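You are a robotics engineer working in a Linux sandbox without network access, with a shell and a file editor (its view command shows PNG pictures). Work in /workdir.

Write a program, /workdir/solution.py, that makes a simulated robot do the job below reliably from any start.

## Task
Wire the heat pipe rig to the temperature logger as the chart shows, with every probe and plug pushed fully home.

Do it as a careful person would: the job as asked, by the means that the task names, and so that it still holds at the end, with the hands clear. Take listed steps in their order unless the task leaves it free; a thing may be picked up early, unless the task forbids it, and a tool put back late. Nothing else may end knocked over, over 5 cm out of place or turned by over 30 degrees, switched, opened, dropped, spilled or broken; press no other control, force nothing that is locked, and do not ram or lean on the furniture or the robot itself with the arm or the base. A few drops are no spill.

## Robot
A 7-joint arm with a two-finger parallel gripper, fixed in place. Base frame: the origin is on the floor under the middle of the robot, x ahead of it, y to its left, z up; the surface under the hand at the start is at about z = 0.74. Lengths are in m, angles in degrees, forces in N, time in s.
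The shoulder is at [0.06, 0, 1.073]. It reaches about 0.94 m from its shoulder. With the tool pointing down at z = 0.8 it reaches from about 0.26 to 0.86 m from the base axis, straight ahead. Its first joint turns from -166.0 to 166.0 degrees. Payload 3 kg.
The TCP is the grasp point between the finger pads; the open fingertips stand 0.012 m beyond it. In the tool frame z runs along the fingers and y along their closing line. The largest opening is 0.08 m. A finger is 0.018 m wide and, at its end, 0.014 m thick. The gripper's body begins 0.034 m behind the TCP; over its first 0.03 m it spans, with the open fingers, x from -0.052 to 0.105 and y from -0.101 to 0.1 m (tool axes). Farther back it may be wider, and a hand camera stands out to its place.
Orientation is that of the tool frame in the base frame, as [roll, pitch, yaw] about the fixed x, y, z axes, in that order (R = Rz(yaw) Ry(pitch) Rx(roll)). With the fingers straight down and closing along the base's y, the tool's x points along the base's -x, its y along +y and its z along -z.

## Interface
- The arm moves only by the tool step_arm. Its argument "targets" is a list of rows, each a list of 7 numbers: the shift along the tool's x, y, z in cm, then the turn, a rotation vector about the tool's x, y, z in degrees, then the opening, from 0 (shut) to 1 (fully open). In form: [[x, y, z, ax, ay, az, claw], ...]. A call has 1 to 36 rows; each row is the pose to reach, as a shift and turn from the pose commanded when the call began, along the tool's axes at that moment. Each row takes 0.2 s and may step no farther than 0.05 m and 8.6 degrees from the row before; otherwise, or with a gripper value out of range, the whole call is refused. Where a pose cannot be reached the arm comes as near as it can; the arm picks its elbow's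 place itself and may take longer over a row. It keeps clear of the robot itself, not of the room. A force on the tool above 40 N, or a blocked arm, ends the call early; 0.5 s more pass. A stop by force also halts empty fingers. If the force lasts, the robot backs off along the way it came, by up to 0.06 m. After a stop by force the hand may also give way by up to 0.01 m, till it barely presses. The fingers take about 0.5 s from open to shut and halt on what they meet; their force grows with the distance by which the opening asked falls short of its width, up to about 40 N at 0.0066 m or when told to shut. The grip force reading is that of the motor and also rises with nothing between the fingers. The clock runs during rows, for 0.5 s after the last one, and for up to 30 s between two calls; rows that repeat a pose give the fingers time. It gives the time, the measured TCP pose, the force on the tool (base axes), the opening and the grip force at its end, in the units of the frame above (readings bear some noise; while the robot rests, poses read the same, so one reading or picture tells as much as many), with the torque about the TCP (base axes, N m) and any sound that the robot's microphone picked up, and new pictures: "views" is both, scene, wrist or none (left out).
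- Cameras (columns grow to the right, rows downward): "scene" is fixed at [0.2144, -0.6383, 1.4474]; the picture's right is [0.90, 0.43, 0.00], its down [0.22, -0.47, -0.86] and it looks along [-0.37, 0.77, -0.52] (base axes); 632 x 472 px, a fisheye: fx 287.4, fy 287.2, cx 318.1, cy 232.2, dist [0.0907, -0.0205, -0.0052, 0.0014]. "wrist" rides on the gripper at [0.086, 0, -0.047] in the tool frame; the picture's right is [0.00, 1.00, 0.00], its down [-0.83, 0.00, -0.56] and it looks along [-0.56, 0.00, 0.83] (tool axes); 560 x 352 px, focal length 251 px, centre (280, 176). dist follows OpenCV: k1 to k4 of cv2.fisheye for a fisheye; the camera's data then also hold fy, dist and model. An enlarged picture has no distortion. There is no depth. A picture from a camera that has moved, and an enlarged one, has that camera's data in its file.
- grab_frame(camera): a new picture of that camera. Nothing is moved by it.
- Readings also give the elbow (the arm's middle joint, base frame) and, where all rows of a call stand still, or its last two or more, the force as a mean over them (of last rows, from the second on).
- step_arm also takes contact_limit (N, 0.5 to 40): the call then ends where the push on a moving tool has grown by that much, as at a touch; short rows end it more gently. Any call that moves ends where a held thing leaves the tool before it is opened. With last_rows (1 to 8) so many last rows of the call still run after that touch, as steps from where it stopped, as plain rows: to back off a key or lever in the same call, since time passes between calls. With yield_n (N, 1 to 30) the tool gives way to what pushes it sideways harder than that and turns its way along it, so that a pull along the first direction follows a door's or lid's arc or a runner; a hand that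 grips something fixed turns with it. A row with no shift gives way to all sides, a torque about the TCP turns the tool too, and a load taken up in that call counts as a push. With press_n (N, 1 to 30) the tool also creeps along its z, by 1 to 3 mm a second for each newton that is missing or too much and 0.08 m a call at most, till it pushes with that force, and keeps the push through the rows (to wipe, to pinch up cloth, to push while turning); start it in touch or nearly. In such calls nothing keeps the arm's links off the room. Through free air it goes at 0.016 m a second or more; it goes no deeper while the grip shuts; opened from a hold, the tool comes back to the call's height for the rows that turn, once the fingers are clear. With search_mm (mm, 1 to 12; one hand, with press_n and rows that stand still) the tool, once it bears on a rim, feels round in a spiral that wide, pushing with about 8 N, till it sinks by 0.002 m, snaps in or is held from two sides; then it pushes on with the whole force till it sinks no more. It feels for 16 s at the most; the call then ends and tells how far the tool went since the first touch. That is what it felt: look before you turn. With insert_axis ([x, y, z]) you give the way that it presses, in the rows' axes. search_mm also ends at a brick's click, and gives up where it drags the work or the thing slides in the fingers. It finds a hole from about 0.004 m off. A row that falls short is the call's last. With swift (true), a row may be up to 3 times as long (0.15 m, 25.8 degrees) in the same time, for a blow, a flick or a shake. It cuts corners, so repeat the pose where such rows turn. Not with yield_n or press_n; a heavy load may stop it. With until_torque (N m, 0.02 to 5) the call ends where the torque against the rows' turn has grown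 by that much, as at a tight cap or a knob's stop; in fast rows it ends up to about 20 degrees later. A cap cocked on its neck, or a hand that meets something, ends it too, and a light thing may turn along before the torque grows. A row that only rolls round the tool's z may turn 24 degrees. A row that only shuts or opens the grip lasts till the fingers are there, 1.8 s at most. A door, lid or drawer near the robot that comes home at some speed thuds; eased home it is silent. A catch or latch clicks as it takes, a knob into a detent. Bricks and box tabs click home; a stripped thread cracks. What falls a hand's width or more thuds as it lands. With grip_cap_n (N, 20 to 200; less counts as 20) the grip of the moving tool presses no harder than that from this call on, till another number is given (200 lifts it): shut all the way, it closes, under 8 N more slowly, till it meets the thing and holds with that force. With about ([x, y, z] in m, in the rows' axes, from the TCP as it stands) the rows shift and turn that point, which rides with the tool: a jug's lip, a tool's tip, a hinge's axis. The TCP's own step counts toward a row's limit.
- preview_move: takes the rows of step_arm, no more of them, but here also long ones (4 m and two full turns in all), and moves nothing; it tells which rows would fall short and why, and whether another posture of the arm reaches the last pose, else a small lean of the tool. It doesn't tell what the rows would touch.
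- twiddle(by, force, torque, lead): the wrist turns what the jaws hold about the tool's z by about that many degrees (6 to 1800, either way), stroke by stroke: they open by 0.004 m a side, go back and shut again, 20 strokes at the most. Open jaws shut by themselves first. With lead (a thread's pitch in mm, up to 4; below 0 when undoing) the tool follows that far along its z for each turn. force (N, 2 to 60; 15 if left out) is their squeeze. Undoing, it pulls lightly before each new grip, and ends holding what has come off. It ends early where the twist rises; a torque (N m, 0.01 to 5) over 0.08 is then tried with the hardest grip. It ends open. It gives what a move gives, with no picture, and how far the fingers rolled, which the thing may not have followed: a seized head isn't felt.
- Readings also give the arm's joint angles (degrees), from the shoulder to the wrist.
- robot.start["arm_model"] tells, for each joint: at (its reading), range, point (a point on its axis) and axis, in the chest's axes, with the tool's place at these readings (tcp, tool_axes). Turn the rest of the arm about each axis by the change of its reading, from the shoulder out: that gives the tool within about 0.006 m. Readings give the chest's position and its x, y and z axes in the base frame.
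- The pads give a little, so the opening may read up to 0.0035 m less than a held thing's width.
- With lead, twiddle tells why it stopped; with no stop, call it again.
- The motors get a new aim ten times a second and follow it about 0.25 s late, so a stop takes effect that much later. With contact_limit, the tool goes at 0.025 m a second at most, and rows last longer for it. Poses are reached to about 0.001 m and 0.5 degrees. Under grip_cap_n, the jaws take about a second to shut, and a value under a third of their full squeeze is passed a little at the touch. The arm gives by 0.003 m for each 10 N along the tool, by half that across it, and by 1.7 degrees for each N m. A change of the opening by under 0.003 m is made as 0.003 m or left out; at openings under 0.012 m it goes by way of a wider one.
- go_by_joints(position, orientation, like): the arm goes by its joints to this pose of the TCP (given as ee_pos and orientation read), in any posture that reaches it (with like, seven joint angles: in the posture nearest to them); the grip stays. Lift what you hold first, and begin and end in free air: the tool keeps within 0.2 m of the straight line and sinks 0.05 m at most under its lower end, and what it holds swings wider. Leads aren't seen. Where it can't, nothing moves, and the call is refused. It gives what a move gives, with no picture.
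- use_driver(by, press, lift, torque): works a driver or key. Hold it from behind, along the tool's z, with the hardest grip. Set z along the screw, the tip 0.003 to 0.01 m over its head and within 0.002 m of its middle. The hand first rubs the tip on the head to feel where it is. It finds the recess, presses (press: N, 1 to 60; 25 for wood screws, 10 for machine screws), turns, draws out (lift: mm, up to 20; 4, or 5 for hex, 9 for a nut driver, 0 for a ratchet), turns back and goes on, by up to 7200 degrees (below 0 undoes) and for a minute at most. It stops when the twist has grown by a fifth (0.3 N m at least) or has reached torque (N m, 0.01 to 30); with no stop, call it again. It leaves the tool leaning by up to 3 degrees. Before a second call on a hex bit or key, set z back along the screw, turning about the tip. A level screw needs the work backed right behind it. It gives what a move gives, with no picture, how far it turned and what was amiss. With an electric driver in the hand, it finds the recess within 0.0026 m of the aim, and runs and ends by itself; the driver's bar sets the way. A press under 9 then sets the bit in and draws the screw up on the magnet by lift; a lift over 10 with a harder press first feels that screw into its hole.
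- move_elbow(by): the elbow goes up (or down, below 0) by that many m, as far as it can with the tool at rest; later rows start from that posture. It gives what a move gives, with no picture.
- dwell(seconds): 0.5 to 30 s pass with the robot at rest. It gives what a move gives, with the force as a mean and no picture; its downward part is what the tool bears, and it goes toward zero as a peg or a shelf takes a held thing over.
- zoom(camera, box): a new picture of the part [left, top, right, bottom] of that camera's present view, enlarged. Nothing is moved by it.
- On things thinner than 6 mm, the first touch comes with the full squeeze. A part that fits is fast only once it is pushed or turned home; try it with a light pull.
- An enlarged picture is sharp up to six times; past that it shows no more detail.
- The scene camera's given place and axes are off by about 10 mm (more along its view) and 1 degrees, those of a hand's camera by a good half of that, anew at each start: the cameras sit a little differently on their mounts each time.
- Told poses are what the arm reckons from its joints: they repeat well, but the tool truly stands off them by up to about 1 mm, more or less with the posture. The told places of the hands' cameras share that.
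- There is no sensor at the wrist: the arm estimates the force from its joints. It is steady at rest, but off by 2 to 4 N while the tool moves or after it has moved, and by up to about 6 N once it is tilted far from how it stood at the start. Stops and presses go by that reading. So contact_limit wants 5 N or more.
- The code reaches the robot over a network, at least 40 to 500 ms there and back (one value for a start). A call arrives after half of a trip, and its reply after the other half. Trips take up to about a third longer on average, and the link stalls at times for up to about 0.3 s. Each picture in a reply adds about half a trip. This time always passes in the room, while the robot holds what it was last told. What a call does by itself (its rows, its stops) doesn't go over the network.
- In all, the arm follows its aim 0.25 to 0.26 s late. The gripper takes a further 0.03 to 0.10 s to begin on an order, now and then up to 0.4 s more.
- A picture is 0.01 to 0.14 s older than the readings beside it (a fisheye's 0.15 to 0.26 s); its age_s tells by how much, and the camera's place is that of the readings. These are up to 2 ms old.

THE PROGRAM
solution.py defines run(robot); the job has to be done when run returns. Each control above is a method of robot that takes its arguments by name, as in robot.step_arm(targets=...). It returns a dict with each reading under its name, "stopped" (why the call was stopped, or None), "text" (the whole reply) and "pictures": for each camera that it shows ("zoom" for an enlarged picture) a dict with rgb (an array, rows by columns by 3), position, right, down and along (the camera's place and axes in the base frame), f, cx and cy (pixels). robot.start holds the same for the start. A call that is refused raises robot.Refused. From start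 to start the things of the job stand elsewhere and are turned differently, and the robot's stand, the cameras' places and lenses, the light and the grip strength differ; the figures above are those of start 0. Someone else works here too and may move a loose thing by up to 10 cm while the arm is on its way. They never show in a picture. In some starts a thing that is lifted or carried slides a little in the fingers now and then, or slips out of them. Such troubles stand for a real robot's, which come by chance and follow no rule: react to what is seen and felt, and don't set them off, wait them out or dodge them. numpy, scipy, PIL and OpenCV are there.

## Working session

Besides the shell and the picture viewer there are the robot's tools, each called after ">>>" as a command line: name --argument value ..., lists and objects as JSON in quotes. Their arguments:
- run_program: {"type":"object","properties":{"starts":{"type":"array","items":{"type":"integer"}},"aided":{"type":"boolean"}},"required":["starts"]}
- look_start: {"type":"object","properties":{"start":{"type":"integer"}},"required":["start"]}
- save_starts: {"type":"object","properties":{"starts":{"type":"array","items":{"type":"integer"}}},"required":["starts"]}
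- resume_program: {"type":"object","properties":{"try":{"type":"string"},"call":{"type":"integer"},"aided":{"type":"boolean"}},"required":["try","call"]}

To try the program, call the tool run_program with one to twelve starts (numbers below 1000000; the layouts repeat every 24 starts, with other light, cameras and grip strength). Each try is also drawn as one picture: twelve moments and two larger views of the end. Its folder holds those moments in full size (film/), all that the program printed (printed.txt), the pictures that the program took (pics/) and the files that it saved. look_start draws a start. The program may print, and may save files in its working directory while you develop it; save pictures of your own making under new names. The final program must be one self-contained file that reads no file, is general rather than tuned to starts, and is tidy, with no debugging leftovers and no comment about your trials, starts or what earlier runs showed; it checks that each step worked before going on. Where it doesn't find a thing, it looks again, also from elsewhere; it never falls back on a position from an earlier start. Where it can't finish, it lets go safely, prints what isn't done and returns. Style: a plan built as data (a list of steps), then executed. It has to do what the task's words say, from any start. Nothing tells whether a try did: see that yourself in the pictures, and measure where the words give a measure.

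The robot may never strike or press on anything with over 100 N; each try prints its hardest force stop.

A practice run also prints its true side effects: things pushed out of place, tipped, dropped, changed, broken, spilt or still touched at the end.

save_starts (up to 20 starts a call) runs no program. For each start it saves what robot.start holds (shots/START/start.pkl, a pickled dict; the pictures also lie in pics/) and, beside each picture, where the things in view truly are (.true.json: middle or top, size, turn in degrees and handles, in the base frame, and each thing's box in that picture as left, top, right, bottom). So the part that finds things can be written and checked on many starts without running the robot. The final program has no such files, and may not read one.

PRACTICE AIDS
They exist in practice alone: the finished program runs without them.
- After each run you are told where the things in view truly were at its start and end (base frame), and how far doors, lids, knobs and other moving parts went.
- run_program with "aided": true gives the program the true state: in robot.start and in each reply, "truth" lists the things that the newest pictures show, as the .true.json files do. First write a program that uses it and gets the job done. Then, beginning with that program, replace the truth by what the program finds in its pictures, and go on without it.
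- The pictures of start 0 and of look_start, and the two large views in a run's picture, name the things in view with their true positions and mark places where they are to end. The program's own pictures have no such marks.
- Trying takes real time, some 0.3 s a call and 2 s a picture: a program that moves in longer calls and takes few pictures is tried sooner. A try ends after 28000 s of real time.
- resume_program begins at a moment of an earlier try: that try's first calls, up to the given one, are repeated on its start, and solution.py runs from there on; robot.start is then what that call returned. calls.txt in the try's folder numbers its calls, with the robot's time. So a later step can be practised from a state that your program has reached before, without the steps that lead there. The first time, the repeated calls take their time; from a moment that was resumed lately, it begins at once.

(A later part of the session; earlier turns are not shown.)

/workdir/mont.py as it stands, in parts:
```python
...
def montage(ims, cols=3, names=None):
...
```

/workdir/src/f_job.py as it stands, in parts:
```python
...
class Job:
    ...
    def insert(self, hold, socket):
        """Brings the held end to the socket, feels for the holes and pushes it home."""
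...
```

View /workdir/runs/057_start136/film.png

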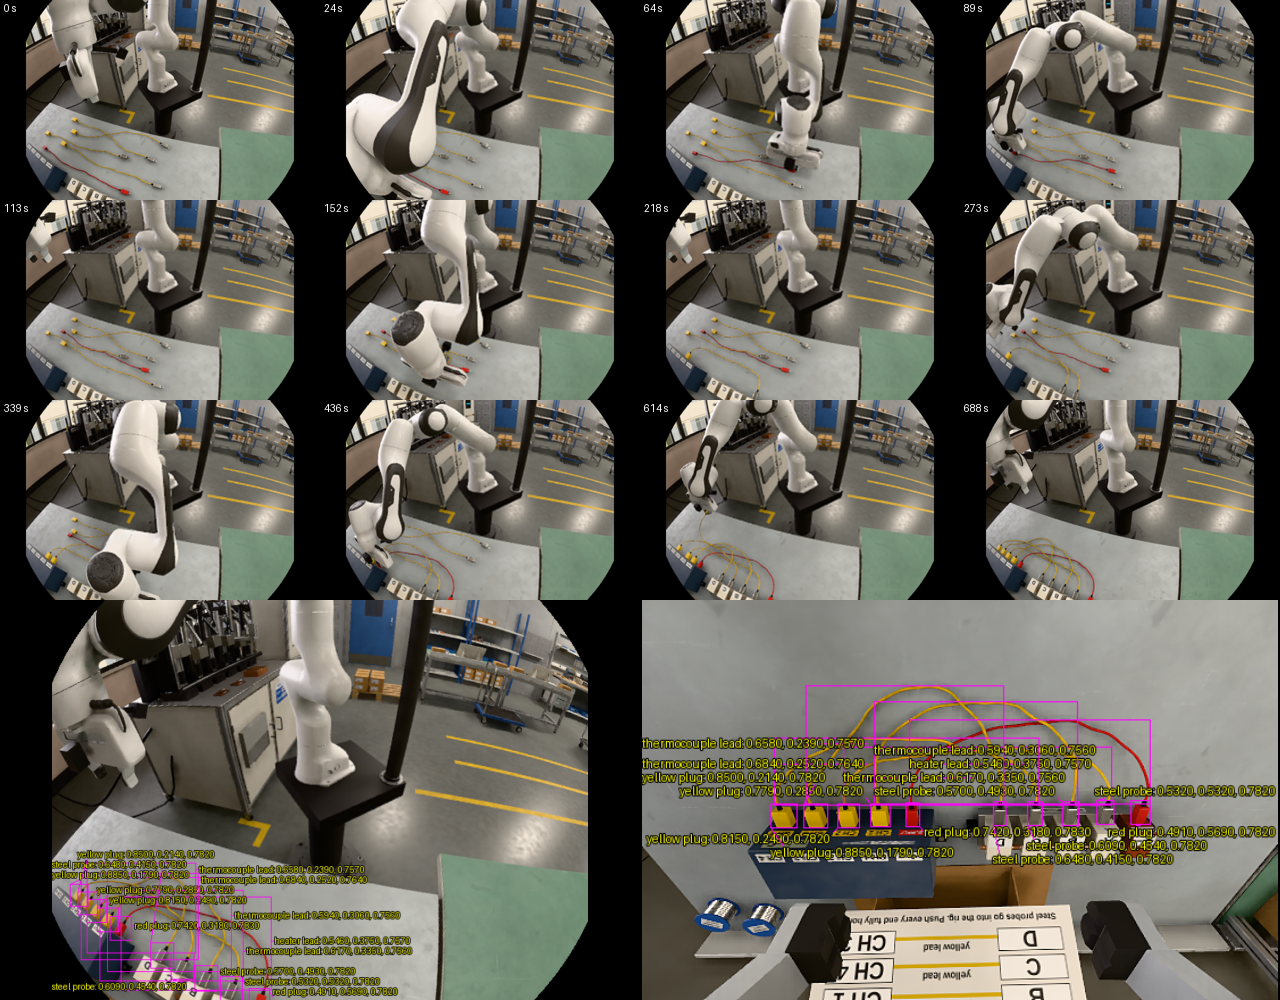

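View /workdir/runs/057_start138/film.png

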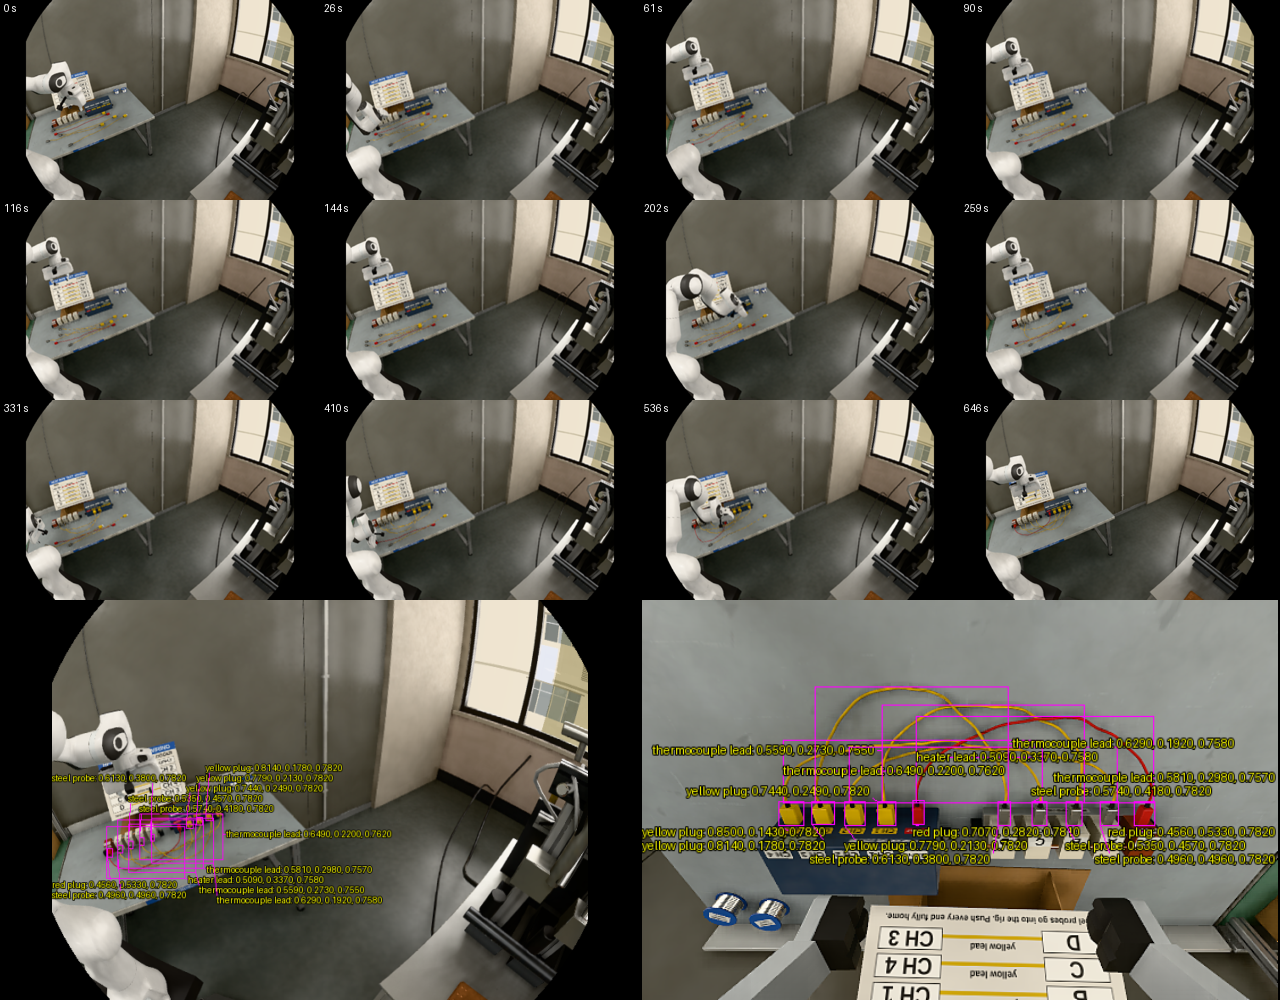

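```bash
cd /workdir && ls runs/057_start136 runs/057_start136/film && ls runs/057_start136/pics | tail -20 && cat mont.py cl.py | head -60
```

```text
runs/057_start136:
calls.txt
film
film.png
pics
printed.txt
solution.py

runs/057_start136/film:
00_0s.png
01_24s.png
02_64s.png
03_89s.png
04_113s.png
05_152s.png
06_218s.png
07_273s.png
08_339s.png
09_436s.png
10_614s.png
11_688s.png
383_zoom.json
383_zoom.png
384_zoom.json
384_zoom.png
385_zoom.json
385_zoom.png
386_zoom.json
386_zoom.png
387_zoom.json
387_zoom.png
390_zoom.json
390_zoom.png
391_zoom.json
391_zoom.png
392_zoom.json
392_zoom.png
393_zoom.json
393_zoom.png
394_zoom.json
394_zoom.png
import sys, pickle, cv2, numpy as np
def montage(ims, cols=3, names=None):
    h=max(i.shape[0] for i in ims); w=max(i.shape[1] for i in ims)
    rows=(len(ims)+cols-1)//cols
    out=np.zeros((rows*h,cols*w,3),np.uint8)
    for k,i in enumerate(ims):
        y,x=k//cols*h,k%cols*w
        out[y:y+i.shape[0],x:x+i.shape[1]]=i
        if names: cv2.putText(out,names[k],(x+4,y+14),0,0.5,(0,255,0),1)
    return out
if __name__=='__main__':
    L=pickle.load(open(sys.argv[1]+'/log.pkl','rb'))
    sel=sys.argv[3:] 
    L=[l for l in L if not sel or any(l[0].startswith(s) for s in sel)]
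    ims=[np.ascontiguousarray(l[1]['rgb'][::-1,::-1,::-1] if l[1]['rgb'].shape[0]==352 else l[1]['rgb'][:,:,::-1]) for l in L]
    cv2.imwrite('v/a.png',montage(ims,int(sys.argv[2]),[l[0] for l in L]))
"""cl.py RUN lo hi cols scale: close looks"""
from dv import *
from mont import montage
L=pickle.load(open('runs/'+sys.argv[1]+'/rec.pkl','rb'))
lo,hi,cols,sc=map(float,sys.argv[2:6])
ks=[i for i,x in enumerate(L) if x[0]=='zoom' and 'look_closely' in x[1] and lo<=i<hi]
ims=[cv2.resize(L[k][3]['pictures']['zoom']['rgb'][::-1,::-1,::-1],None,fx=sc,fy=sc,interpolation=cv2.INTER_AREA) for k in ks]
print(ks, ims[0].shape)
cv2.imwrite('v/a.png',montage(ims,int(cols),[str(k) for k in ks]))
```

```bash
cd /workdir && cat > v/fin.py <<'E'
import sys,glob,cv2,numpy as np
sys.path.insert(0,'.')
from mont import montage
ims=[];names=[]
for r in sys.argv[1:]:
    fs=sorted(glob.glob(f'runs/{r}/pics/*_zoom.png'))[-10:]
    for f in fs:
        i=cv2.imread(f)[::-1,::-1]
        s=300/i.shape[1]
        ims.append(cv2.resize(i,None,fx=s,fy=s,interpolation=cv2.INTER_AREA)); names.append(r[-3:]+' '+f.split('/')[-1][:3])
cv2.imwrite('v/a.png',montage(ims,5,names))
E
python v/fin.py 057_start135 057_start136 057_start138
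```

```text
(no output)
```

View /workdir/v/a.png

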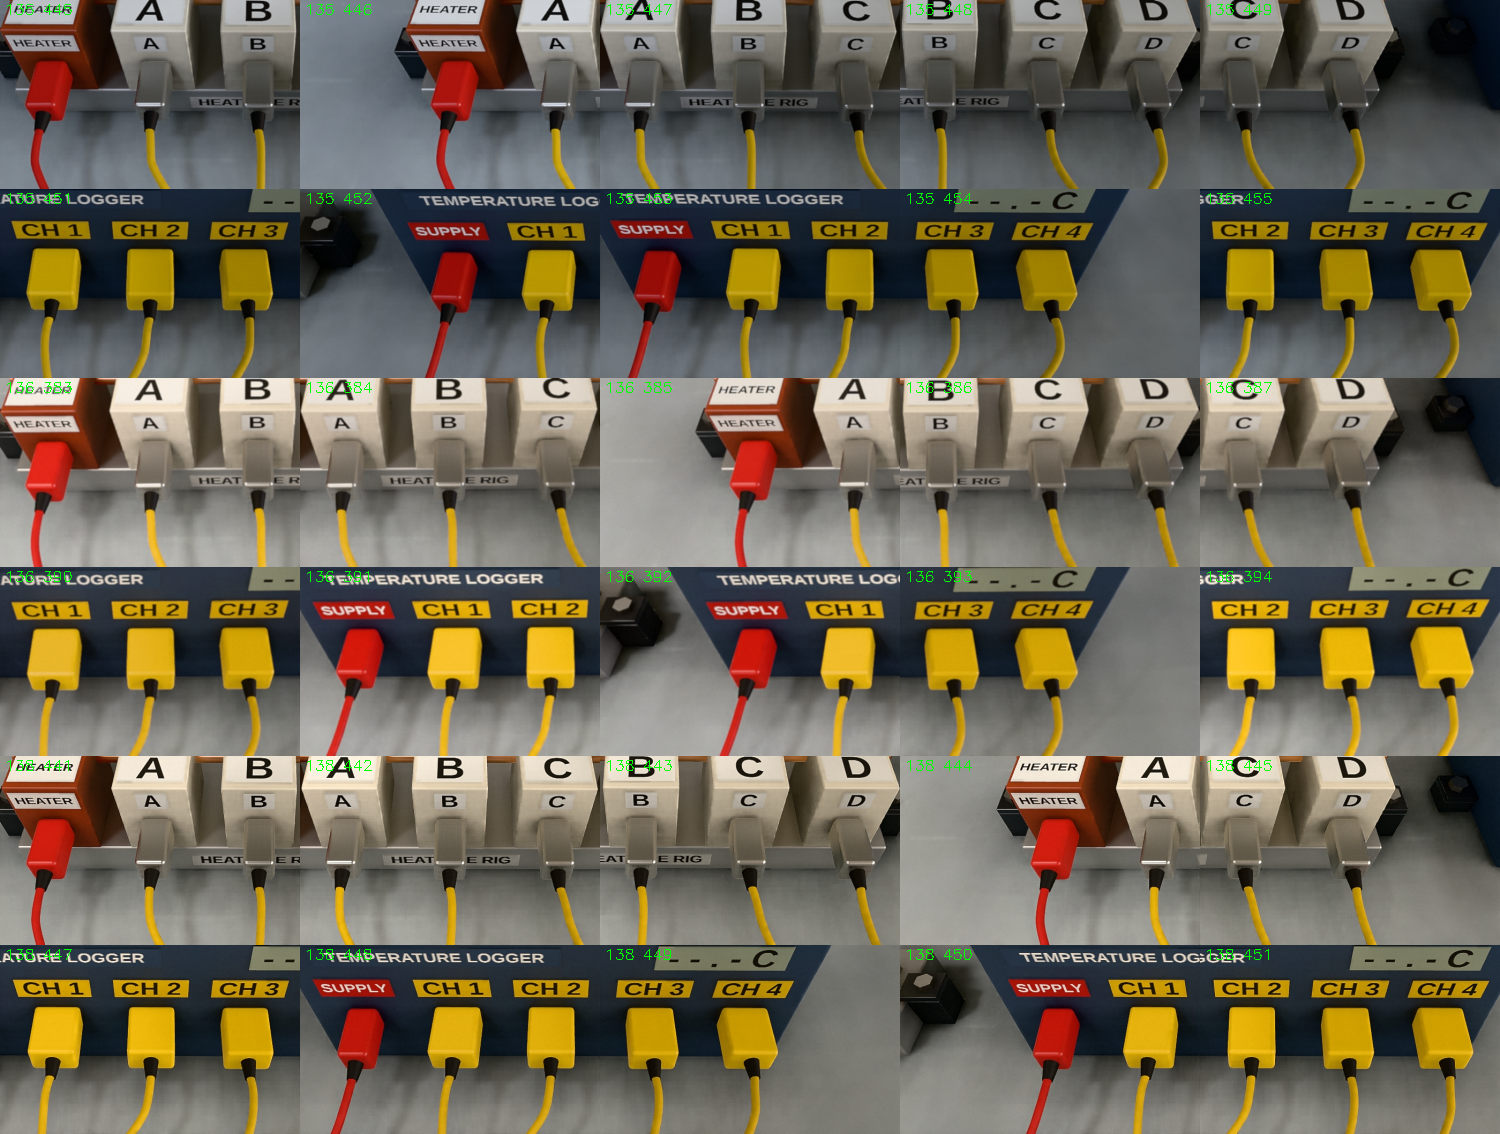

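>>> run_program --starts '[139,140,141,142,143,144]'

```text
start 139: the program ran to its end; ended at 567 s after 378 calls; force stops 0; side effects: none; picture: runs/058_start139/film.png
truly, at the start (base frame, m): heater lead middle [0.613, 0.309, 0.743]; red plug middle [0.409, 0.47, 0.748], turned 52.0 degrees; red plug middle [0.817, 0.147, 0.748], turned -128.0 degrees; thermocouple lead middle [0.466, 0.318, 0.743]; steel probe middle [0.266, 0.488, 0.748], turned 50.0 degrees; yellow plug middle [0.665, 0.148, 0.748], turned -130.0 degrees; thermocouple lead middle [0.655, 0.204, 0.743]; steel probe middle [0.472, 0.392, 0.748], turned 44.0 degrees; yellow plug middle [0.838, 0.016, 0.748], turned -136.0 degrees; thermocouple lead middle [0.414, 0.232, 0.743]; steel probe middle [0.221, 0.407, 0.748], turned 50.0 degrees; yellow plug middle [0.592, 0.039, 0.748], turned -140.0 degrees; thermocouple lead middle [0.543, 0.126, 0.744]; steel probe middle [0.328, 0.276, 0.748], turned 48.0 degrees; yellow plug middle [0.763, -0.017, 0.748], turned -125.0 degrees
truly, at the end (base frame, m): heater lead middle [0.509, 0.34, 0.76]; red plug middle [0.456, 0.534, 0.782], turned -44.0 degrees; red plug middle [0.707, 0.283, 0.782], turned -45.0 degrees; thermocouple lead middle [0.556, 0.275, 0.755]; steel probe middle [0.535, 0.458, 0.782], turned -45.0 degrees; yellow plug middle [0.744, 0.249, 0.782], turned -45.0 degrees; thermocouple lead middle [0.582, 0.299, 0.756]; steel probe middle [0.496, 0.496, 0.782], turned -44.0 degrees; yellow plug middle [0.779, 0.214, 0.782], turned -45.0 degrees; thermocouple lead middle [0.631, 0.193, 0.758]; steel probe middle [0.613, 0.38, 0.782], turned -45.0 degrees; yellow plug middle [0.815, 0.178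, 0.782], turned -45.0 degrees; thermocouple lead middle [0.648, 0.216, 0.763]; steel probe middle [0.574, 0.419, 0.782], turned -45.0 degrees; yellow plug middle [0.85, 0.143, 0.782], turned -45.0 degrees
The chart reads: HEATER to SUPPLY, A to CH 2, B to CH 1, C to CH 4, D to CH 3
Trying again: the yellow plug lies out of the hand's reach.
Trying again: the yellow plug lies out of the hand's reach.
Trying again: the yellow plug lies out of the hand's reach.
All five leads are wired.

start 140: the program ran to its end; ended at 647 s after 419 calls; force stops 0; side effects: none; picture: runs/058_start140/film.png
truly, at the start (base frame, m): heater lead middle [0.165, 0.578, 0.743]; red plug middle [-0.093, 0.556, 0.748], turned 96.0 degrees; red plug middle [0.422, 0.609, 0.748], turned -84.0 degrees; thermocouple lead middle [0.247, 0.588, 0.744]; steel probe middle [-0.01, 0.628, 0.748], turned 89.0 degrees; yellow plug middle [0.502, 0.536, 0.748], turned -97.0 degrees; thermocouple lead middle [0.342, 0.563, 0.743]; steel probe middle [0.088, 0.507, 0.748], turned 99.0 degrees; yellow plug middle [0.599, 0.613, 0.748], turned -84.0 degrees; thermocouple lead middle [0.332, 0.471, 0.743]; steel probe middle [0.075, 0.42, 0.748], turned 101.0 degrees; yellow plug middle [0.589, 0.522, 0.748], turned -79.0 degrees; thermocouple lead middle [0.162, 0.427, 0.743]; steel probe middle [-0.096, 0.474, 0.748], turned 80.0 degrees; yellow plug middle [0.42, 0.38, 0.748], turned -100.0 degrees
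truly, at the end (base frame, m): heater lead middle [0.183, 0.561, 0.756]; red plug middle [-0.005, 0.65, 0.782], turned 0.0 degrees; red plug middle [0.35, 0.65, 0.782], turned 0.0 degrees; thermocouple lead middle [0.247, 0.569, 0.757]; steel probe middle [0.05, 0.652, 0.782], turned 1.0 degrees; yellow plug middle [0.45, 0.652, 0.782], turned 0.0 degrees; thermocouple lead middle [0.257, 0.536, 0.756]; steel probe middle [0.105, 0.652, 0.782], turned 0.0 degrees; yellow plug middle [0.4, 0.652, 0.782], turned 0.0 degrees; thermocouple lead middle [0.355, 0.562, 0.764]; steel probe middle [0.16, 0.652, 0.782], turned 1.0 degrees; yellow plug middle [0.55, 0.652, 0.782], turned 0.0 degrees; thermocouple lead middle [0.358, 0.531, 0.759]; steel probe middle [0.215, 0.652, 0.782], turned 0.0 degrees; yellow plug middle [0.5, 0.652, 0.782], turned 0.0 degrees
The chart reads: HEATER to SUPPLY, A to CH 2, B to CH 1, C to CH 4, D to CH 3
Trying again: the arm was held up (stopped in row 4: the held thing left the tool; the commanded pose is now the measured one).
Trying again: the fingers hold 16.6 mm instead of 16 mm.
Trying again: the fingers hold 16.6 mm instead of 16 mm.
All five leads are wired.

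start 141: the program ran to its end; ended at 567 s after 361 calls; force stops 0; side effects: none; picture: runs/058_start141/film.png
truly, at the start (base frame, m): heater lead middle [0.61, 0.192, 0.744]; red plug middle [0.494, 0.408, 0.748], turned 17.0 degrees; red plug middle [0.79, 0.014, 0.748], turned -138.0 degrees; thermocouple lead middle [0.573, 0.277, 0.743]; steel probe middle [0.393, 0.458, 0.748], turned 37.0 degrees; yellow plug middle [0.754, 0.094, 0.748], turned -143.0 degrees; thermocouple lead middle [0.712, 0.232, 0.743]; steel probe middle [0.534, 0.424, 0.748], turned 43.0 degrees; yellow plug middle [0.891, 0.041, 0.748], turned -137.0 degrees; thermocouple lead middle [0.545, 0.18, 0.743]; steel probe middle [0.355, 0.36, 0.748], turned 47.0 degrees; yellow plug middle [0.736, 0.001, 0.748], turned -133.0 degrees; thermocouple lead middle [0.526, 0.09, 0.743]; steel probe middle [0.333, 0.267, 0.748], turned 47.0 degrees; yellow plug middle [0.719, -0.087, 0.748], turned -133.0 degrees
truly, at the end (base frame, m): heater lead middle [0.546, 0.304, 0.757]; red plug middle [0.491, 0.498, 0.782], turned -45.0 degrees; red plug middle [0.742, 0.247, 0.782], turned -45.0 degrees; thermocouple lead middle [0.617, 0.264, 0.757]; steel probe middle [0.532, 0.461, 0.782], turned -45.0 degrees; yellow plug middle [0.815, 0.178, 0.782], turned -45.0 degrees; thermocouple lead middle [0.595, 0.235, 0.756]; steel probe middle [0.57, 0.422, 0.782], turned -45.0 degrees; yellow plug middle [0.779, 0.214, 0.782], turned -45.0 degrees; thermocouple lead middle [0.684, 0.182, 0.764]; steel probe middle [0.609, 0.383, 0.782], turned -44.0 degrees; yellow plug middle [0.885, 0.108, 0.782], turned -45.0 degrees; thermocouple lead middle [0.664,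 0.157, 0.759]; steel probe middle [0.648, 0.345, 0.782], turned -45.0 degrees; yellow plug middle [0.85, 0.143, 0.782], turned -45.0 degrees
The chart reads: HEATER to SUPPLY, A to CH 2, B to CH 1, C to CH 4, D to CH 3
All five leads are wired.

start 142: the program ran to its end; ended at 567 s after 354 calls; force stops 0; side effects: none; picture: runs/058_start142/film.png
truly, at the start (base frame, m): heater lead middle [0.652, 0.201, 0.743]; red plug middle [0.453, 0.369, 0.748], turned 53.0 degrees; red plug middle [0.84, 0.023, 0.748], turned -135.0 degrees; thermocouple lead middle [0.593, 0.271, 0.745]; steel probe middle [0.428, 0.472, 0.748], turned 44.0 degrees; yellow plug middle [0.757, 0.074, 0.752], turned -130.0 degrees; thermocouple lead middle [0.574, 0.219, 0.744]; steel probe middle [0.381, 0.394, 0.748], turned 41.0 degrees; yellow plug middle [0.762, 0.036, 0.748], turned -145.0 degrees; thermocouple lead middle [0.544, 0.219, 0.743]; steel probe middle [0.386, 0.428, 0.748], turned 38.0 degrees; yellow plug middle [0.696, 0.007, 0.748], turned -144.0 degrees; thermocouple lead middle [0.59, 0.033, 0.743]; steel probe middle [0.401, 0.214, 0.748], turned 46.0 degrees; yellow plug middle [0.779, -0.148, 0.748], turned -134.0 degrees
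truly, at the end (base frame, m): heater lead middle [0.582, 0.268, 0.757]; red plug middle [0.526, 0.463, 0.782], turned -45.0 degrees; red plug middle [0.778, 0.212, 0.782], turned -45.0 degrees; thermocouple lead middle [0.653, 0.229, 0.756]; steel probe middle [0.567, 0.426, 0.782], turned -45.0 degrees; yellow plug middle [0.85, 0.143, 0.782], turned -45.0 degrees; thermocouple lead middle [0.629, 0.205, 0.756]; steel probe middle [0.606, 0.387, 0.782], turned -45.0 degrees; yellow plug middle [0.815, 0.178, 0.782], turned -45.0 degrees; thermocouple lead middle [0.72, 0.147, 0.764]; steel probe middle [0.645, 0.348, 0.782], turned -45.0 degrees; yellow plug middle [0.921, 0.072, 0.782], turned -45.0 degrees; thermocouple lead middle [0.7, 0.122, 0.758]; steel probe middle [0.684, 0.309, 0.782], turned -45.0 degrees; yellow plug middle [0.885, 0.108, 0.782], turned -45.0 degrees
The chart reads: HEATER to SUPPLY, A to CH 2, B to CH 1, C to CH 4, D to CH 3
All five leads are wired.

start 143: the program ran to its end; ended at 612 s after 377 calls; force stops 0; side effects: none; picture: runs/058_start143/film.png
truly, at the start (base frame, m): heater lead middle [0.672, 0.228, 0.743]; red plug middle [0.48, 0.403, 0.748], turned 49.0 degrees; red plug middle [0.862, 0.051, 0.75], turned -132.0 degrees; thermocouple lead middle [0.532, 0.288, 0.743]; steel probe middle [0.349, 0.476, 0.748], turned 44.0 degrees; yellow plug middle [0.715, 0.1, 0.748], turned -136.0 degrees; thermocouple lead middle [0.737, 0.186, 0.743]; steel probe middle [0.527, 0.338, 0.748], turned 65.0 degrees; yellow plug middle [0.933, 0.016, 0.748], turned -128.0 degrees; thermocouple lead middle [0.489, 0.211, 0.744]; steel probe middle [0.3, 0.393, 0.748], turned 46.0 degrees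; yellow plug middle [0.663, 0.016, 0.748], turned -148.0 degrees; thermocouple lead middle [0.535, 0.153, 0.743]; steel probe middle [0.329, 0.315, 0.748], turned 51.0 degrees; yellow plug middle [0.743, -0.002, 0.748], turned -134.0 degrees
truly, at the end (base frame, m): heater lead middle [0.553, 0.315, 0.755]; red plug middle [0.491, 0.498, 0.782], turned -45.0 degrees; red plug middle [0.742, 0.247, 0.782], turned -45.0 degrees; thermocouple lead middle [0.63, 0.231, 0.759]; steel probe middle [0.571, 0.422, 0.782], turned -45.0 degrees; yellow plug middle [0.779, 0.213, 0.782], turned -45.0 degrees; thermocouple lead middle [0.623, 0.263, 0.758]; steel probe middle [0.532, 0.461, 0.782], turned -45.0 degrees; yellow plug middle [0.815, 0.178, 0.782], turned -45.0 degrees; thermocouple lead middle [0.681, 0.196, 0.765]; steel probe middle [0.61, 0.383, 0.782], turned -44.0 degrees; yellow plug middle [0.885, 0.107, 0.782], turned -45.0 degrees; thermocouple lead middle [0.665, 0.157, 0.758]; steel probe middle [0.648, 0.344, 0.782], turned -45.0 degrees; yellow plug middle [0.85, 0.143, 0.782], turned -45.0 degrees
The chart reads: HEATER to SUPPLY, A to CH 2, B to CH 1, C to CH 4, D to CH 3
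Trying again: the fingers hold 0.0 mm instead of 30 mm.
All five leads are wired.

start 144: the program ran to its end; ended at 534 s after 345 calls; force stops 0; side effects: none; picture: runs/058_start144/film.png
truly, at the start (base frame, m): heater lead middle [0.521, 0.337, 0.743]; red plug middle [0.364, 0.544, 0.748], turned 37.0 degrees; red plug middle [0.679, 0.131, 0.748], turned -143.0 degrees; thermocouple lead middle [0.65, 0.215, 0.743]; steel probe middle [0.474, 0.41, 0.748], turned 43.0 degrees; yellow plug middle [0.824, 0.019, 0.748], turned -138.0 degrees; thermocouple lead middle [0.486, 0.282, 0.743]; steel probe middle [0.327, 0.49, 0.748], turned 37.0 degrees; yellow plug middle [0.645, 0.074, 0.748], turned -143.0 degrees; thermocouple lead middle [0.546, 0.12, 0.743]; steel probe middle [0.34, 0.283, 0.748], turned 52.0 degrees; yellow plug middle [0.751, -0.043, 0.748], turned -128.0 degrees; thermocouple lead middle [0.48, 0.064, 0.743]; steel probe middle [0.287, 0.241, 0.748], turned 48.0 degrees; yellow plug middle [0.673, -0.113, 0.748], turned -132.0 degrees
truly, at the end (base frame, m): heater lead middle [0.475, 0.305, 0.756]; red plug middle [0.42, 0.498, 0.782], turned -44.0 degrees; red plug middle [0.671, 0.248, 0.782], turned -45.0 degrees; thermocouple lead middle [0.617, 0.185, 0.756]; steel probe middle [0.539, 0.383, 0.782], turned -45.0 degrees; yellow plug middle [0.814, 0.108, 0.782], turned -45.0 degrees; thermocouple lead middle [0.542, 0.261, 0.763]; steel probe middle [0.461, 0.461, 0.782], turned -44.0 degrees; yellow plug middle [0.744, 0.179, 0.782], turned -45.0 degrees; thermocouple lead middle [0.524, 0.232, 0.757]; steel probe middle [0.5, 0.422, 0.782], turned -45.0 degrees; yellow plug middle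 [0.708, 0.214, 0.782], turned -45.0 degrees; thermocouple lead middle [0.593, 0.157, 0.758]; steel probe middle [0.578, 0.345, 0.782], turned -45.0 degrees; yellow plug middle [0.779, 0.143, 0.782], turned -45.0 degrees
The chart reads: HEATER to SUPPLY, A to CH 2, B to CH 1, C to CH 4, D to CH 3
All five leads are wired.
```

>>> run_program --starts '[145,146,147,148,149,150]'

```text
start 145: the program ran to its end; ended at 631 s after 341 calls; force stops 0; side effects: none; picture: runs/059_start145/film.png
truly, at the start (base frame, m): heater lead middle [0.57, 0.28, 0.743]; red plug middle [0.396, 0.473, 0.748], turned 42.0 degrees; red plug middle [0.743, 0.087, 0.748], turned -138.0 degrees; thermocouple lead middle [0.661, 0.107, 0.743]; steel probe middle [0.467, 0.284, 0.748], turned 48.0 degrees; yellow plug middle [0.854, -0.069, 0.748], turned -132.0 degrees; thermocouple lead middle [0.571, 0.148, 0.743]; steel probe middle [0.402, 0.349, 0.748], turned 40.0 degrees; yellow plug middle [0.739, -0.052, 0.748], turned -140.0 degrees; thermocouple lead middle [0.564, 0.076, 0.743]; steel probe middle [0.397, 0.278, 0.748], turned 40.0 degrees; yellow plug middle [0.739, -0.119, 0.748], turned -137.0 degrees; thermocouple lead middle [0.474, 0.136, 0.743]; steel probe middle [0.311, 0.341, 0.748], turned 39.0 degrees; yellow plug middle [0.637, -0.069, 0.748], turned -141.0 degrees
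truly, at the end (base frame, m): heater lead middle [0.545, 0.233, 0.757]; red plug middle [0.491, 0.427, 0.782], turned -45.0 degrees; red plug middle [0.742, 0.177, 0.782], turned -45.0 degrees; thermocouple lead middle [0.617, 0.193, 0.756]; steel probe middle [0.532, 0.39, 0.782], turned -45.0 degrees; yellow plug middle [0.815, 0.107, 0.782], turned -45.0 degrees; thermocouple lead middle [0.683, 0.122, 0.756]; steel probe middle [0.61, 0.312, 0.782], turned -45.0 degrees; yellow plug middle [0.885, 0.037, 0.782], turned -45.0 degrees; thermocouple lead middle [0.618, 0.155, 0.759]; steel probe middle [0.571, 0.351, 0.782], turned -45.0 degrees; yellow plug middle [0.779, 0.143, 0.782], turned -45.0 degrees; thermocouple lead middle [0.665, 0.086, 0.758]; steel probe middle [0.648, 0.274, 0.782], turned -45.0 degrees; yellow plug middle [0.85, 0.072, 0.782], turned -45.0 degrees
The chart reads: HEATER to SUPPLY, A to CH 2, B to CH 1, C to CH 4, D to CH 3
All five leads are wired.

start 146: the program ran to its end; ended at 486 s after 323 calls; force stops 1, the hardest at 40 N; side effects: none; picture: runs/059_start146/film.png
truly, at the start (base frame, m): heater lead middle [0.683, 0.245, 0.743]; red plug middle [0.509, 0.438, 0.748], turned 42.0 degrees; red plug middle [0.856, 0.051, 0.748], turned -138.0 degrees; thermocouple lead middle [0.66, 0.171, 0.743]; steel probe middle [0.459, 0.339, 0.748], turned 54.0 degrees; yellow plug middle [0.85, -0.009, 0.748], turned -134.0 degrees; thermocouple lead middle [0.601, 0.264, 0.743]; steel probe middle [0.403, 0.435, 0.748], turned 48.0 degrees; yellow plug middle [0.79, 0.084, 0.748], turned -148.0 degrees; thermocouple lead middle [0.612, 0.113, 0.743]; steel probe middle [0.422, 0.293, 0.748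], turned 48.0 degrees; yellow plug middle [0.801, -0.068, 0.748], turned -134.0 degrees; thermocouple lead middle [0.501, 0.206, 0.743]; steel probe middle [0.347, 0.417, 0.748], turned 36.0 degrees; yellow plug middle [0.656, -0.006, 0.748], turned -144.0 degrees
truly, at the end (base frame, m): heater lead middle [0.579, 0.268, 0.76]; red plug middle [0.526, 0.463, 0.782], turned -45.0 degrees; red plug middle [0.777, 0.212, 0.782], turned -46.0 degrees; thermocouple lead middle [0.63, 0.201, 0.755]; steel probe middle [0.606, 0.387, 0.782], turned -45.0 degrees; yellow plug middle [0.814, 0.178, 0.782], turned -45.0 degrees; thermocouple lead middle [0.652, 0.229, 0.757]; steel probe middle [0.567, 0.426, 0.782], turned -45.0 degrees; yellow plug middle [0.85, 0.143, 0.782], turned -45.0 degrees; thermocouple lead middle [0.719, 0.147, 0.764]; steel probe middle [0.645, 0.348, 0.782], turned -45.0 degrees; yellow plug middle [0.921, 0.072, 0.782], turned -45.0 degrees; thermocouple lead middle [0.699, 0.122, 0.758]; steel probe middle [0.683, 0.309, 0.782], turned -45.0 degrees; yellow plug middle [0.885, 0.108, 0.782], turned -45.0 degrees
The chart reads: HEATER to SUPPLY, A to CH 2, B to CH 1, C to CH 4, D to CH 3
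All five leads are wired.

start 147: the program ran to its end; ended at 586 s after 358 calls; force stops 1, the hardest at 40 N; side effects: none; picture: runs/059_start147/film.png
truly, at the start (base frame, m): heater lead middle [0.666, 0.197, 0.743]; red plug middle [0.456, 0.351, 0.748], turned 59.0 degrees; red plug middle [0.874, 0.042, 0.748], turned -126.0 degrees; thermocouple lead middle [0.555, 0.243, 0.744]; steel probe middle [0.341, 0.391, 0.748], turned 55.0 degrees; yellow plug middle [0.76, 0.083, 0.748], turned -131.0 degrees; thermocouple lead middle [0.491, 0.212, 0.744]; steel probe middle [0.276, 0.363, 0.748], turned 55.0 degrees; yellow plug middle [0.705, 0.062, 0.748], turned -128.0 degrees; thermocouple lead middle [0.539, 0.234, 0.743]; steel probe middle [0.401, 0.455, 0.748], turned 33.0 degrees; yellow plug middle [0.677, 0.012, 0.748], turned -142.0 degrees; thermocouple lead middle [0.524, 0.084, 0.743]; steel probe middle [0.332, 0.263, 0.748], turned 47.0 degrees; yellow plug middle [0.715, -0.095, 0.748], turned -133.0 degrees
truly, at the end (base frame, m): heater lead middle [0.581, 0.269, 0.755]; red plug middle [0.527, 0.463, 0.782], turned -45.0 degrees; red plug middle [0.777, 0.212, 0.781], turned -45.0 degrees; thermocouple lead middle [0.649, 0.226, 0.762]; steel probe middle [0.567, 0.426, 0.782], turned -45.0 degrees; yellow plug middle [0.85, 0.143, 0.782], turned -45.0 degrees; thermocouple lead middle [0.629, 0.2, 0.757]; steel probe middle [0.606, 0.387, 0.782], turned -45.0 degrees; yellow plug middle [0.815, 0.178, 0.782], turned -45.0 degrees; thermocouple lead middle [0.72, 0.146, 0.765]; steel probe middle [0.645, 0.348, 0.782], turned -45.0 degrees; yellow plug middle [0.921, 0.072, 0.782], turned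 -45.0 degrees; thermocouple lead middle [0.7, 0.121, 0.759]; steel probe middle [0.684, 0.309, 0.782], turned -45.0 degrees; yellow plug middle [0.885, 0.107, 0.782], turned -45.0 degrees
The chart reads: HEATER to SUPPLY, A to CH 2, B to CH 1, C to CH 4, D to CH 3
Trying again: the arm was held up (stopped in row 5: the held thing left the tool; the commanded pose is now the measured one).
All five leads are wired.

start 148: the program ran to its end; ended at 626 s after 358 calls; force stops 0; side effects: none; picture: runs/059_start148/film.png
truly, at the start (base frame, m): heater lead middle [0.653, 0.313, 0.743]; red plug middle [0.466, 0.493, 0.748], turned 46.0 degrees; red plug middle [0.84, 0.132, 0.748], turned -134.0 degrees; thermocouple lead middle [0.665, 0.181, 0.743]; steel probe middle [0.49, 0.377, 0.748], turned 42.0 degrees; yellow plug middle [0.84, -0.013, 0.748], turned -138.0 degrees; thermocouple lead middle [0.529, 0.269, 0.743]; steel probe middle [0.378, 0.482, 0.748], turned 35.0 degrees; yellow plug middle [0.681, 0.055, 0.748], turned -145.0 degrees; thermocouple lead middle [0.542, 0.152, 0.743]; steel probe middle [0.361, 0.341, 0.748], turned 44.0 degrees; yellow plug middle [0.724, -0.037, 0.748], turned -136.0 degrees; thermocouple lead middle [0.567, 0.062, 0.743]; steel probe middle [0.388, 0.253, 0.748], turned 43.0 degrees; yellow plug middle [0.746, -0.129, 0.748], turned -137.0 degrees
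truly, at the end (base frame, m): heater lead middle [0.549, 0.3, 0.758]; red plug middle [0.491, 0.498, 0.782], turned -44.0 degrees; red plug middle [0.742, 0.247, 0.782], turned -45.0 degrees; thermocouple lead middle [0.617, 0.264, 0.757]; steel probe middle [0.532, 0.461, 0.782], turned -44.0 degrees; yellow plug middle [0.815, 0.178, 0.782], turned -45.0 degrees; thermocouple lead middle [0.596, 0.249, 0.755]; steel probe middle [0.571, 0.422, 0.782], turned -45.0 degrees; yellow plug middle [0.779, 0.214, 0.782], turned -45.0 degrees; thermocouple lead middle [0.684, 0.182, 0.764]; steel probe middle [0.61, 0.383, 0.782], turned -45.0 degrees; yellow plug middle [0.885, 0.107, 0.782], turned -45.0 degrees; thermocouple lead middle [0.664, 0.157, 0.759]; steel probe middle [0.648, 0.344, 0.782], turned -45.0 degrees; yellow plug middle [0.85, 0.143, 0.782], turned -45.0 degrees
The chart reads: HEATER to SUPPLY, A to CH 2, B to CH 1, C to CH 4, D to CH 3
All five leads are wired.

start 149: the program ran to its end; ended at 458 s after 304 calls; force stops 0; side effects: none; picture: runs/059_start149/film.png
truly, at the start (base frame, m): heater lead middle [0.671, 0.339, 0.743]; red plug middle [0.491, 0.526, 0.748], turned 44.0 degrees; red plug middle [0.851, 0.152, 0.748], turned -136.0 degrees; thermocouple lead middle [0.571, 0.342, 0.743]; steel probe middle [0.391, 0.532, 0.748], turned 44.0 degrees; yellow plug middle [0.752, 0.152, 0.748], turned -136.0 degrees; thermocouple lead middle [0.51, 0.302, 0.744]; steel probe middle [0.315, 0.464, 0.748], turned 66.0 degrees; yellow plug middle [0.639, 0.081, 0.748], turned -156.0 degrees; thermocouple lead middle [0.557, 0.245, 0.743]; steel probe middle [0.348, 0.403, 0.748], turned 51.0 degrees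; yellow plug middle [0.756, 0.075, 0.748], turned -130.0 degrees; thermocouple lead middle [0.492, 0.207, 0.743]; steel probe middle [0.307, 0.394, 0.748], turned 45.0 degrees; yellow plug middle [0.678, 0.023, 0.748], turned -130.0 degrees
truly, at the end (base frame, m): heater lead middle [0.546, 0.376, 0.756]; red plug middle [0.491, 0.569, 0.782], turned -45.0 degrees; red plug middle [0.742, 0.318, 0.781], turned -45.0 degrees; thermocouple lead middle [0.617, 0.335, 0.757]; steel probe middle [0.532, 0.532, 0.782], turned -45.0 degrees; yellow plug middle [0.815, 0.249, 0.782], turned -45.0 degrees; thermocouple lead middle [0.68, 0.262, 0.764]; steel probe middle [0.61, 0.454, 0.782], turned -45.0 degrees; yellow plug middle [0.885, 0.178, 0.782], turned -45.0 degrees; thermocouple lead middle [0.618, 0.295, 0.759]; steel probe middle [0.571, 0.493, 0.782], turned -45.0 degrees; yellow plug middle [0.779, 0.284, 0.782], turned -45.0 degrees; thermocouple lead middle [0.664, 0.228, 0.759]; steel probe middle [0.648, 0.415, 0.782], turned -45.0 degrees; yellow plug middle [0.85, 0.214, 0.782], turned -45.0 degrees
The chart reads: HEATER to SUPPLY, A to CH 2, B to CH 1, C to CH 4, D to CH 3
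All five leads are wired.

start 150: the program ran to its end; ended at 514 s after 311 calls; force stops 0; side effects: none; picture: runs/059_start150/film.png
truly, at the start (base frame, m): heater lead middle [0.716, -0.228, 0.743]; red plug middle [0.691, 0.03, 0.748], turned 5.0 degrees; red plug middle [0.74, -0.487, 0.748], turned -175.0 degrees; thermocouple lead middle [0.644, -0.136, 0.743]; steel probe middle [0.643, 0.126, 0.748], turned 0.0 degrees; yellow plug middle [0.645, -0.398, 0.748], turned -180.0 degrees; thermocouple lead middle [0.583, -0.181, 0.743]; steel probe middle [0.58, 0.081, 0.748], turned 1.0 degrees; yellow plug middle [0.586, -0.443, 0.748], turned -179.0 degrees; thermocouple lead middle [0.544, -0.255, 0.743]; steel probe middle [0.532, 0.006, 0.748], turned 3.0 degrees; yellow plug middle [0.556, -0.517, 0.748], turned -177.0 degrees; thermocouple lead middle [0.496, -0.114, 0.743]; steel probe middle [0.494, 0.148, 0.748], turned 0.0 degrees; yellow plug middle [0.499, -0.376, 0.748], turned -179.0 degrees
truly, at the end (base frame, m): heater lead middle [0.652, -0.071, 0.756]; red plug middle [0.75, 0.105, 0.782], turned -90.0 degrees; red plug middle [0.75, -0.25, 0.782], turned -90.0 degrees; thermocouple lead middle [0.668, -0.15, 0.763]; steel probe middle [0.752, 0.05, 0.782], turned -89.0 degrees; yellow plug middle [0.752, -0.35, 0.782], turned -90.0 degrees; thermocouple lead middle [0.636, -0.153, 0.757]; steel probe middle [0.752, -0.005, 0.782], turned -90.0 degrees; yellow plug middle [0.752, -0.3, 0.782], turned -91.0 degrees; thermocouple lead middle [0.661, -0.255, 0.765]; steel probe middle [0.752, -0.06, 0.782], turned -89.0 degrees; yellow plug middle [0.752, -0.45, 0.782], turned -91.0 degrees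; thermocouple lead middle [0.63, -0.258, 0.759]; steel probe middle [0.752, -0.115, 0.782], turned -90.0 degrees; yellow plug middle [0.752, -0.4, 0.782], turned -91.0 degrees
The chart reads: HEATER to SUPPLY, A to CH 2, B to CH 1, C to CH 4, D to CH 3
All five leads are wired.
```

```bash
cd /workdir && md5sum solution.py && for d in runs/05[6-9]_start*; do echo "$d $(md5sum < $d/solution.py | cut -c1-6) slips=$(grep -c 'left the tool' $d/printed.txt) | $(grep -v 'chart reads' $d/printed.txt | cut -c1-90 | tr '\n' '|')"; done
cat > v/fin2.py <<'E'
import sys,glob,cv2,numpy as np
sys.path.insert(0,'.')
from mont import montage
ims=[];names=[]
for r in sys.argv[1:]:
    fs=sorted(glob.glob(f'runs/{r}/pics/*_zoom.png'))[-10:]
    for f in fs:
        i=cv2.imread(f)[::-1,::-1]
        h,w=i.shape[:2]
        i=i[int(h*.12):int(h*.85),int(w*.27):int(w*.73)]
        ims.append(cv2.resize(i,(150,150),interpolation=cv2.INTER_AREA)); names.append(r[-3:])
cv2.imwrite(sys.argv[0].replace('fin2.py','a.png'),montage(ims,10,names))
E
python v/fin2.py 057_start133 057_start134 057_start137 058_start139 058_start140 058_start141 058_start142 && cp v/a.png v/b.png && python v/fin2.py 058_start143 058_start144 059_start145 059_start146 059_start147 059_start148 059_start149 059_start150
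```

```text
df0f829d31d2e343aea04b42559503bc  solution.py
runs/056_start127 df0f82 slips=0 | All five leads are wired.|
runs/056_start128 df0f82 slips=0 | All five leads are wired.|
runs/056_start129 df0f82 slips=0 | All five leads are wired.|
runs/056_start130 df0f82 slips=0 | All five leads are wired.|
runs/056_start131 df0f82 slips=0 | All five leads are wired.|
runs/056_start132 df0f82 slips=2 | Trying again: the arm was held up (stopped in row 5: the held thing left the tool; the com|Trying again: the arm was held up (stopped in row 4: the held thing left the tool; the com|All five leads are wired.|
runs/057_start133 df0f82 slips=0 | All five leads are wired.|
runs/057_start134 df0f82 slips=0 | Trying again: the fingers met something beside the steel probe.|All five leads are wired.|
runs/057_start135 df0f82 slips=0 | Trying again: there is no free place for the red plug.|Trying again: the fingers met something beside the cable.|All five leads are wired.|
runs/057_start136 df0f82 slips=0 | All five leads are wired.|
runs/057_start137 df0f82 slips=0 | All five leads are wired.|
runs/057_start138 df0f82 slips=1 | Trying again: the arm was held up (stopped in row 5: the held thing left the tool; the com|Trying again: the red plug did not go home in SUPPLY.|All five leads are wired.|
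runs/058_start139 df0f82 slips=0 | Trying again: the yellow plug lies out of the hand's reach.|Trying again: the yellow plug lies out of the hand's reach.|Trying again: the yellow plug lies out of the hand's reach.|All five leads are wired.|
runs/058_start140 df0f82 slips=1 | Trying again: the arm was held up (stopped in row 4: the held thing left the tool; the com|Trying again: the fingers hold 16.6 mm instead of 16 mm.|Trying again: the fingers hold 16.6 mm instead of 16 mm.|All five leads are wired.|
runs/058_start141 df0f82 slips=0 | All five leads are wired.|
runs/058_start142 df0f82 slips=0 | All five leads are wired.|
runs/058_start143 df0f82 slips=0 | Trying again: the fingers hold 0.0 mm instead of 30 mm.|All five leads are wired.|
runs/058_start144 df0f82 slips=0 | All five leads are wired.|
runs/059_start145 df0f82 slips=0 | All five leads are wired.|
runs/059_start146 df0f82 slips=0 | All five leads are wired.|
runs/059_start147 df0f82 slips=1 | Trying again: the arm was held up (stopped in row 5: the held thing left the tool; the com|All five leads are wired.|
runs/059_start148 df0f82 slips=0 | All five leads are wired.|
runs/059_start149 df0f82 slips=0 | All five leads are wired.|
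runs/059_start150 df0f82 slips=0 | All five leads are wired.|
```

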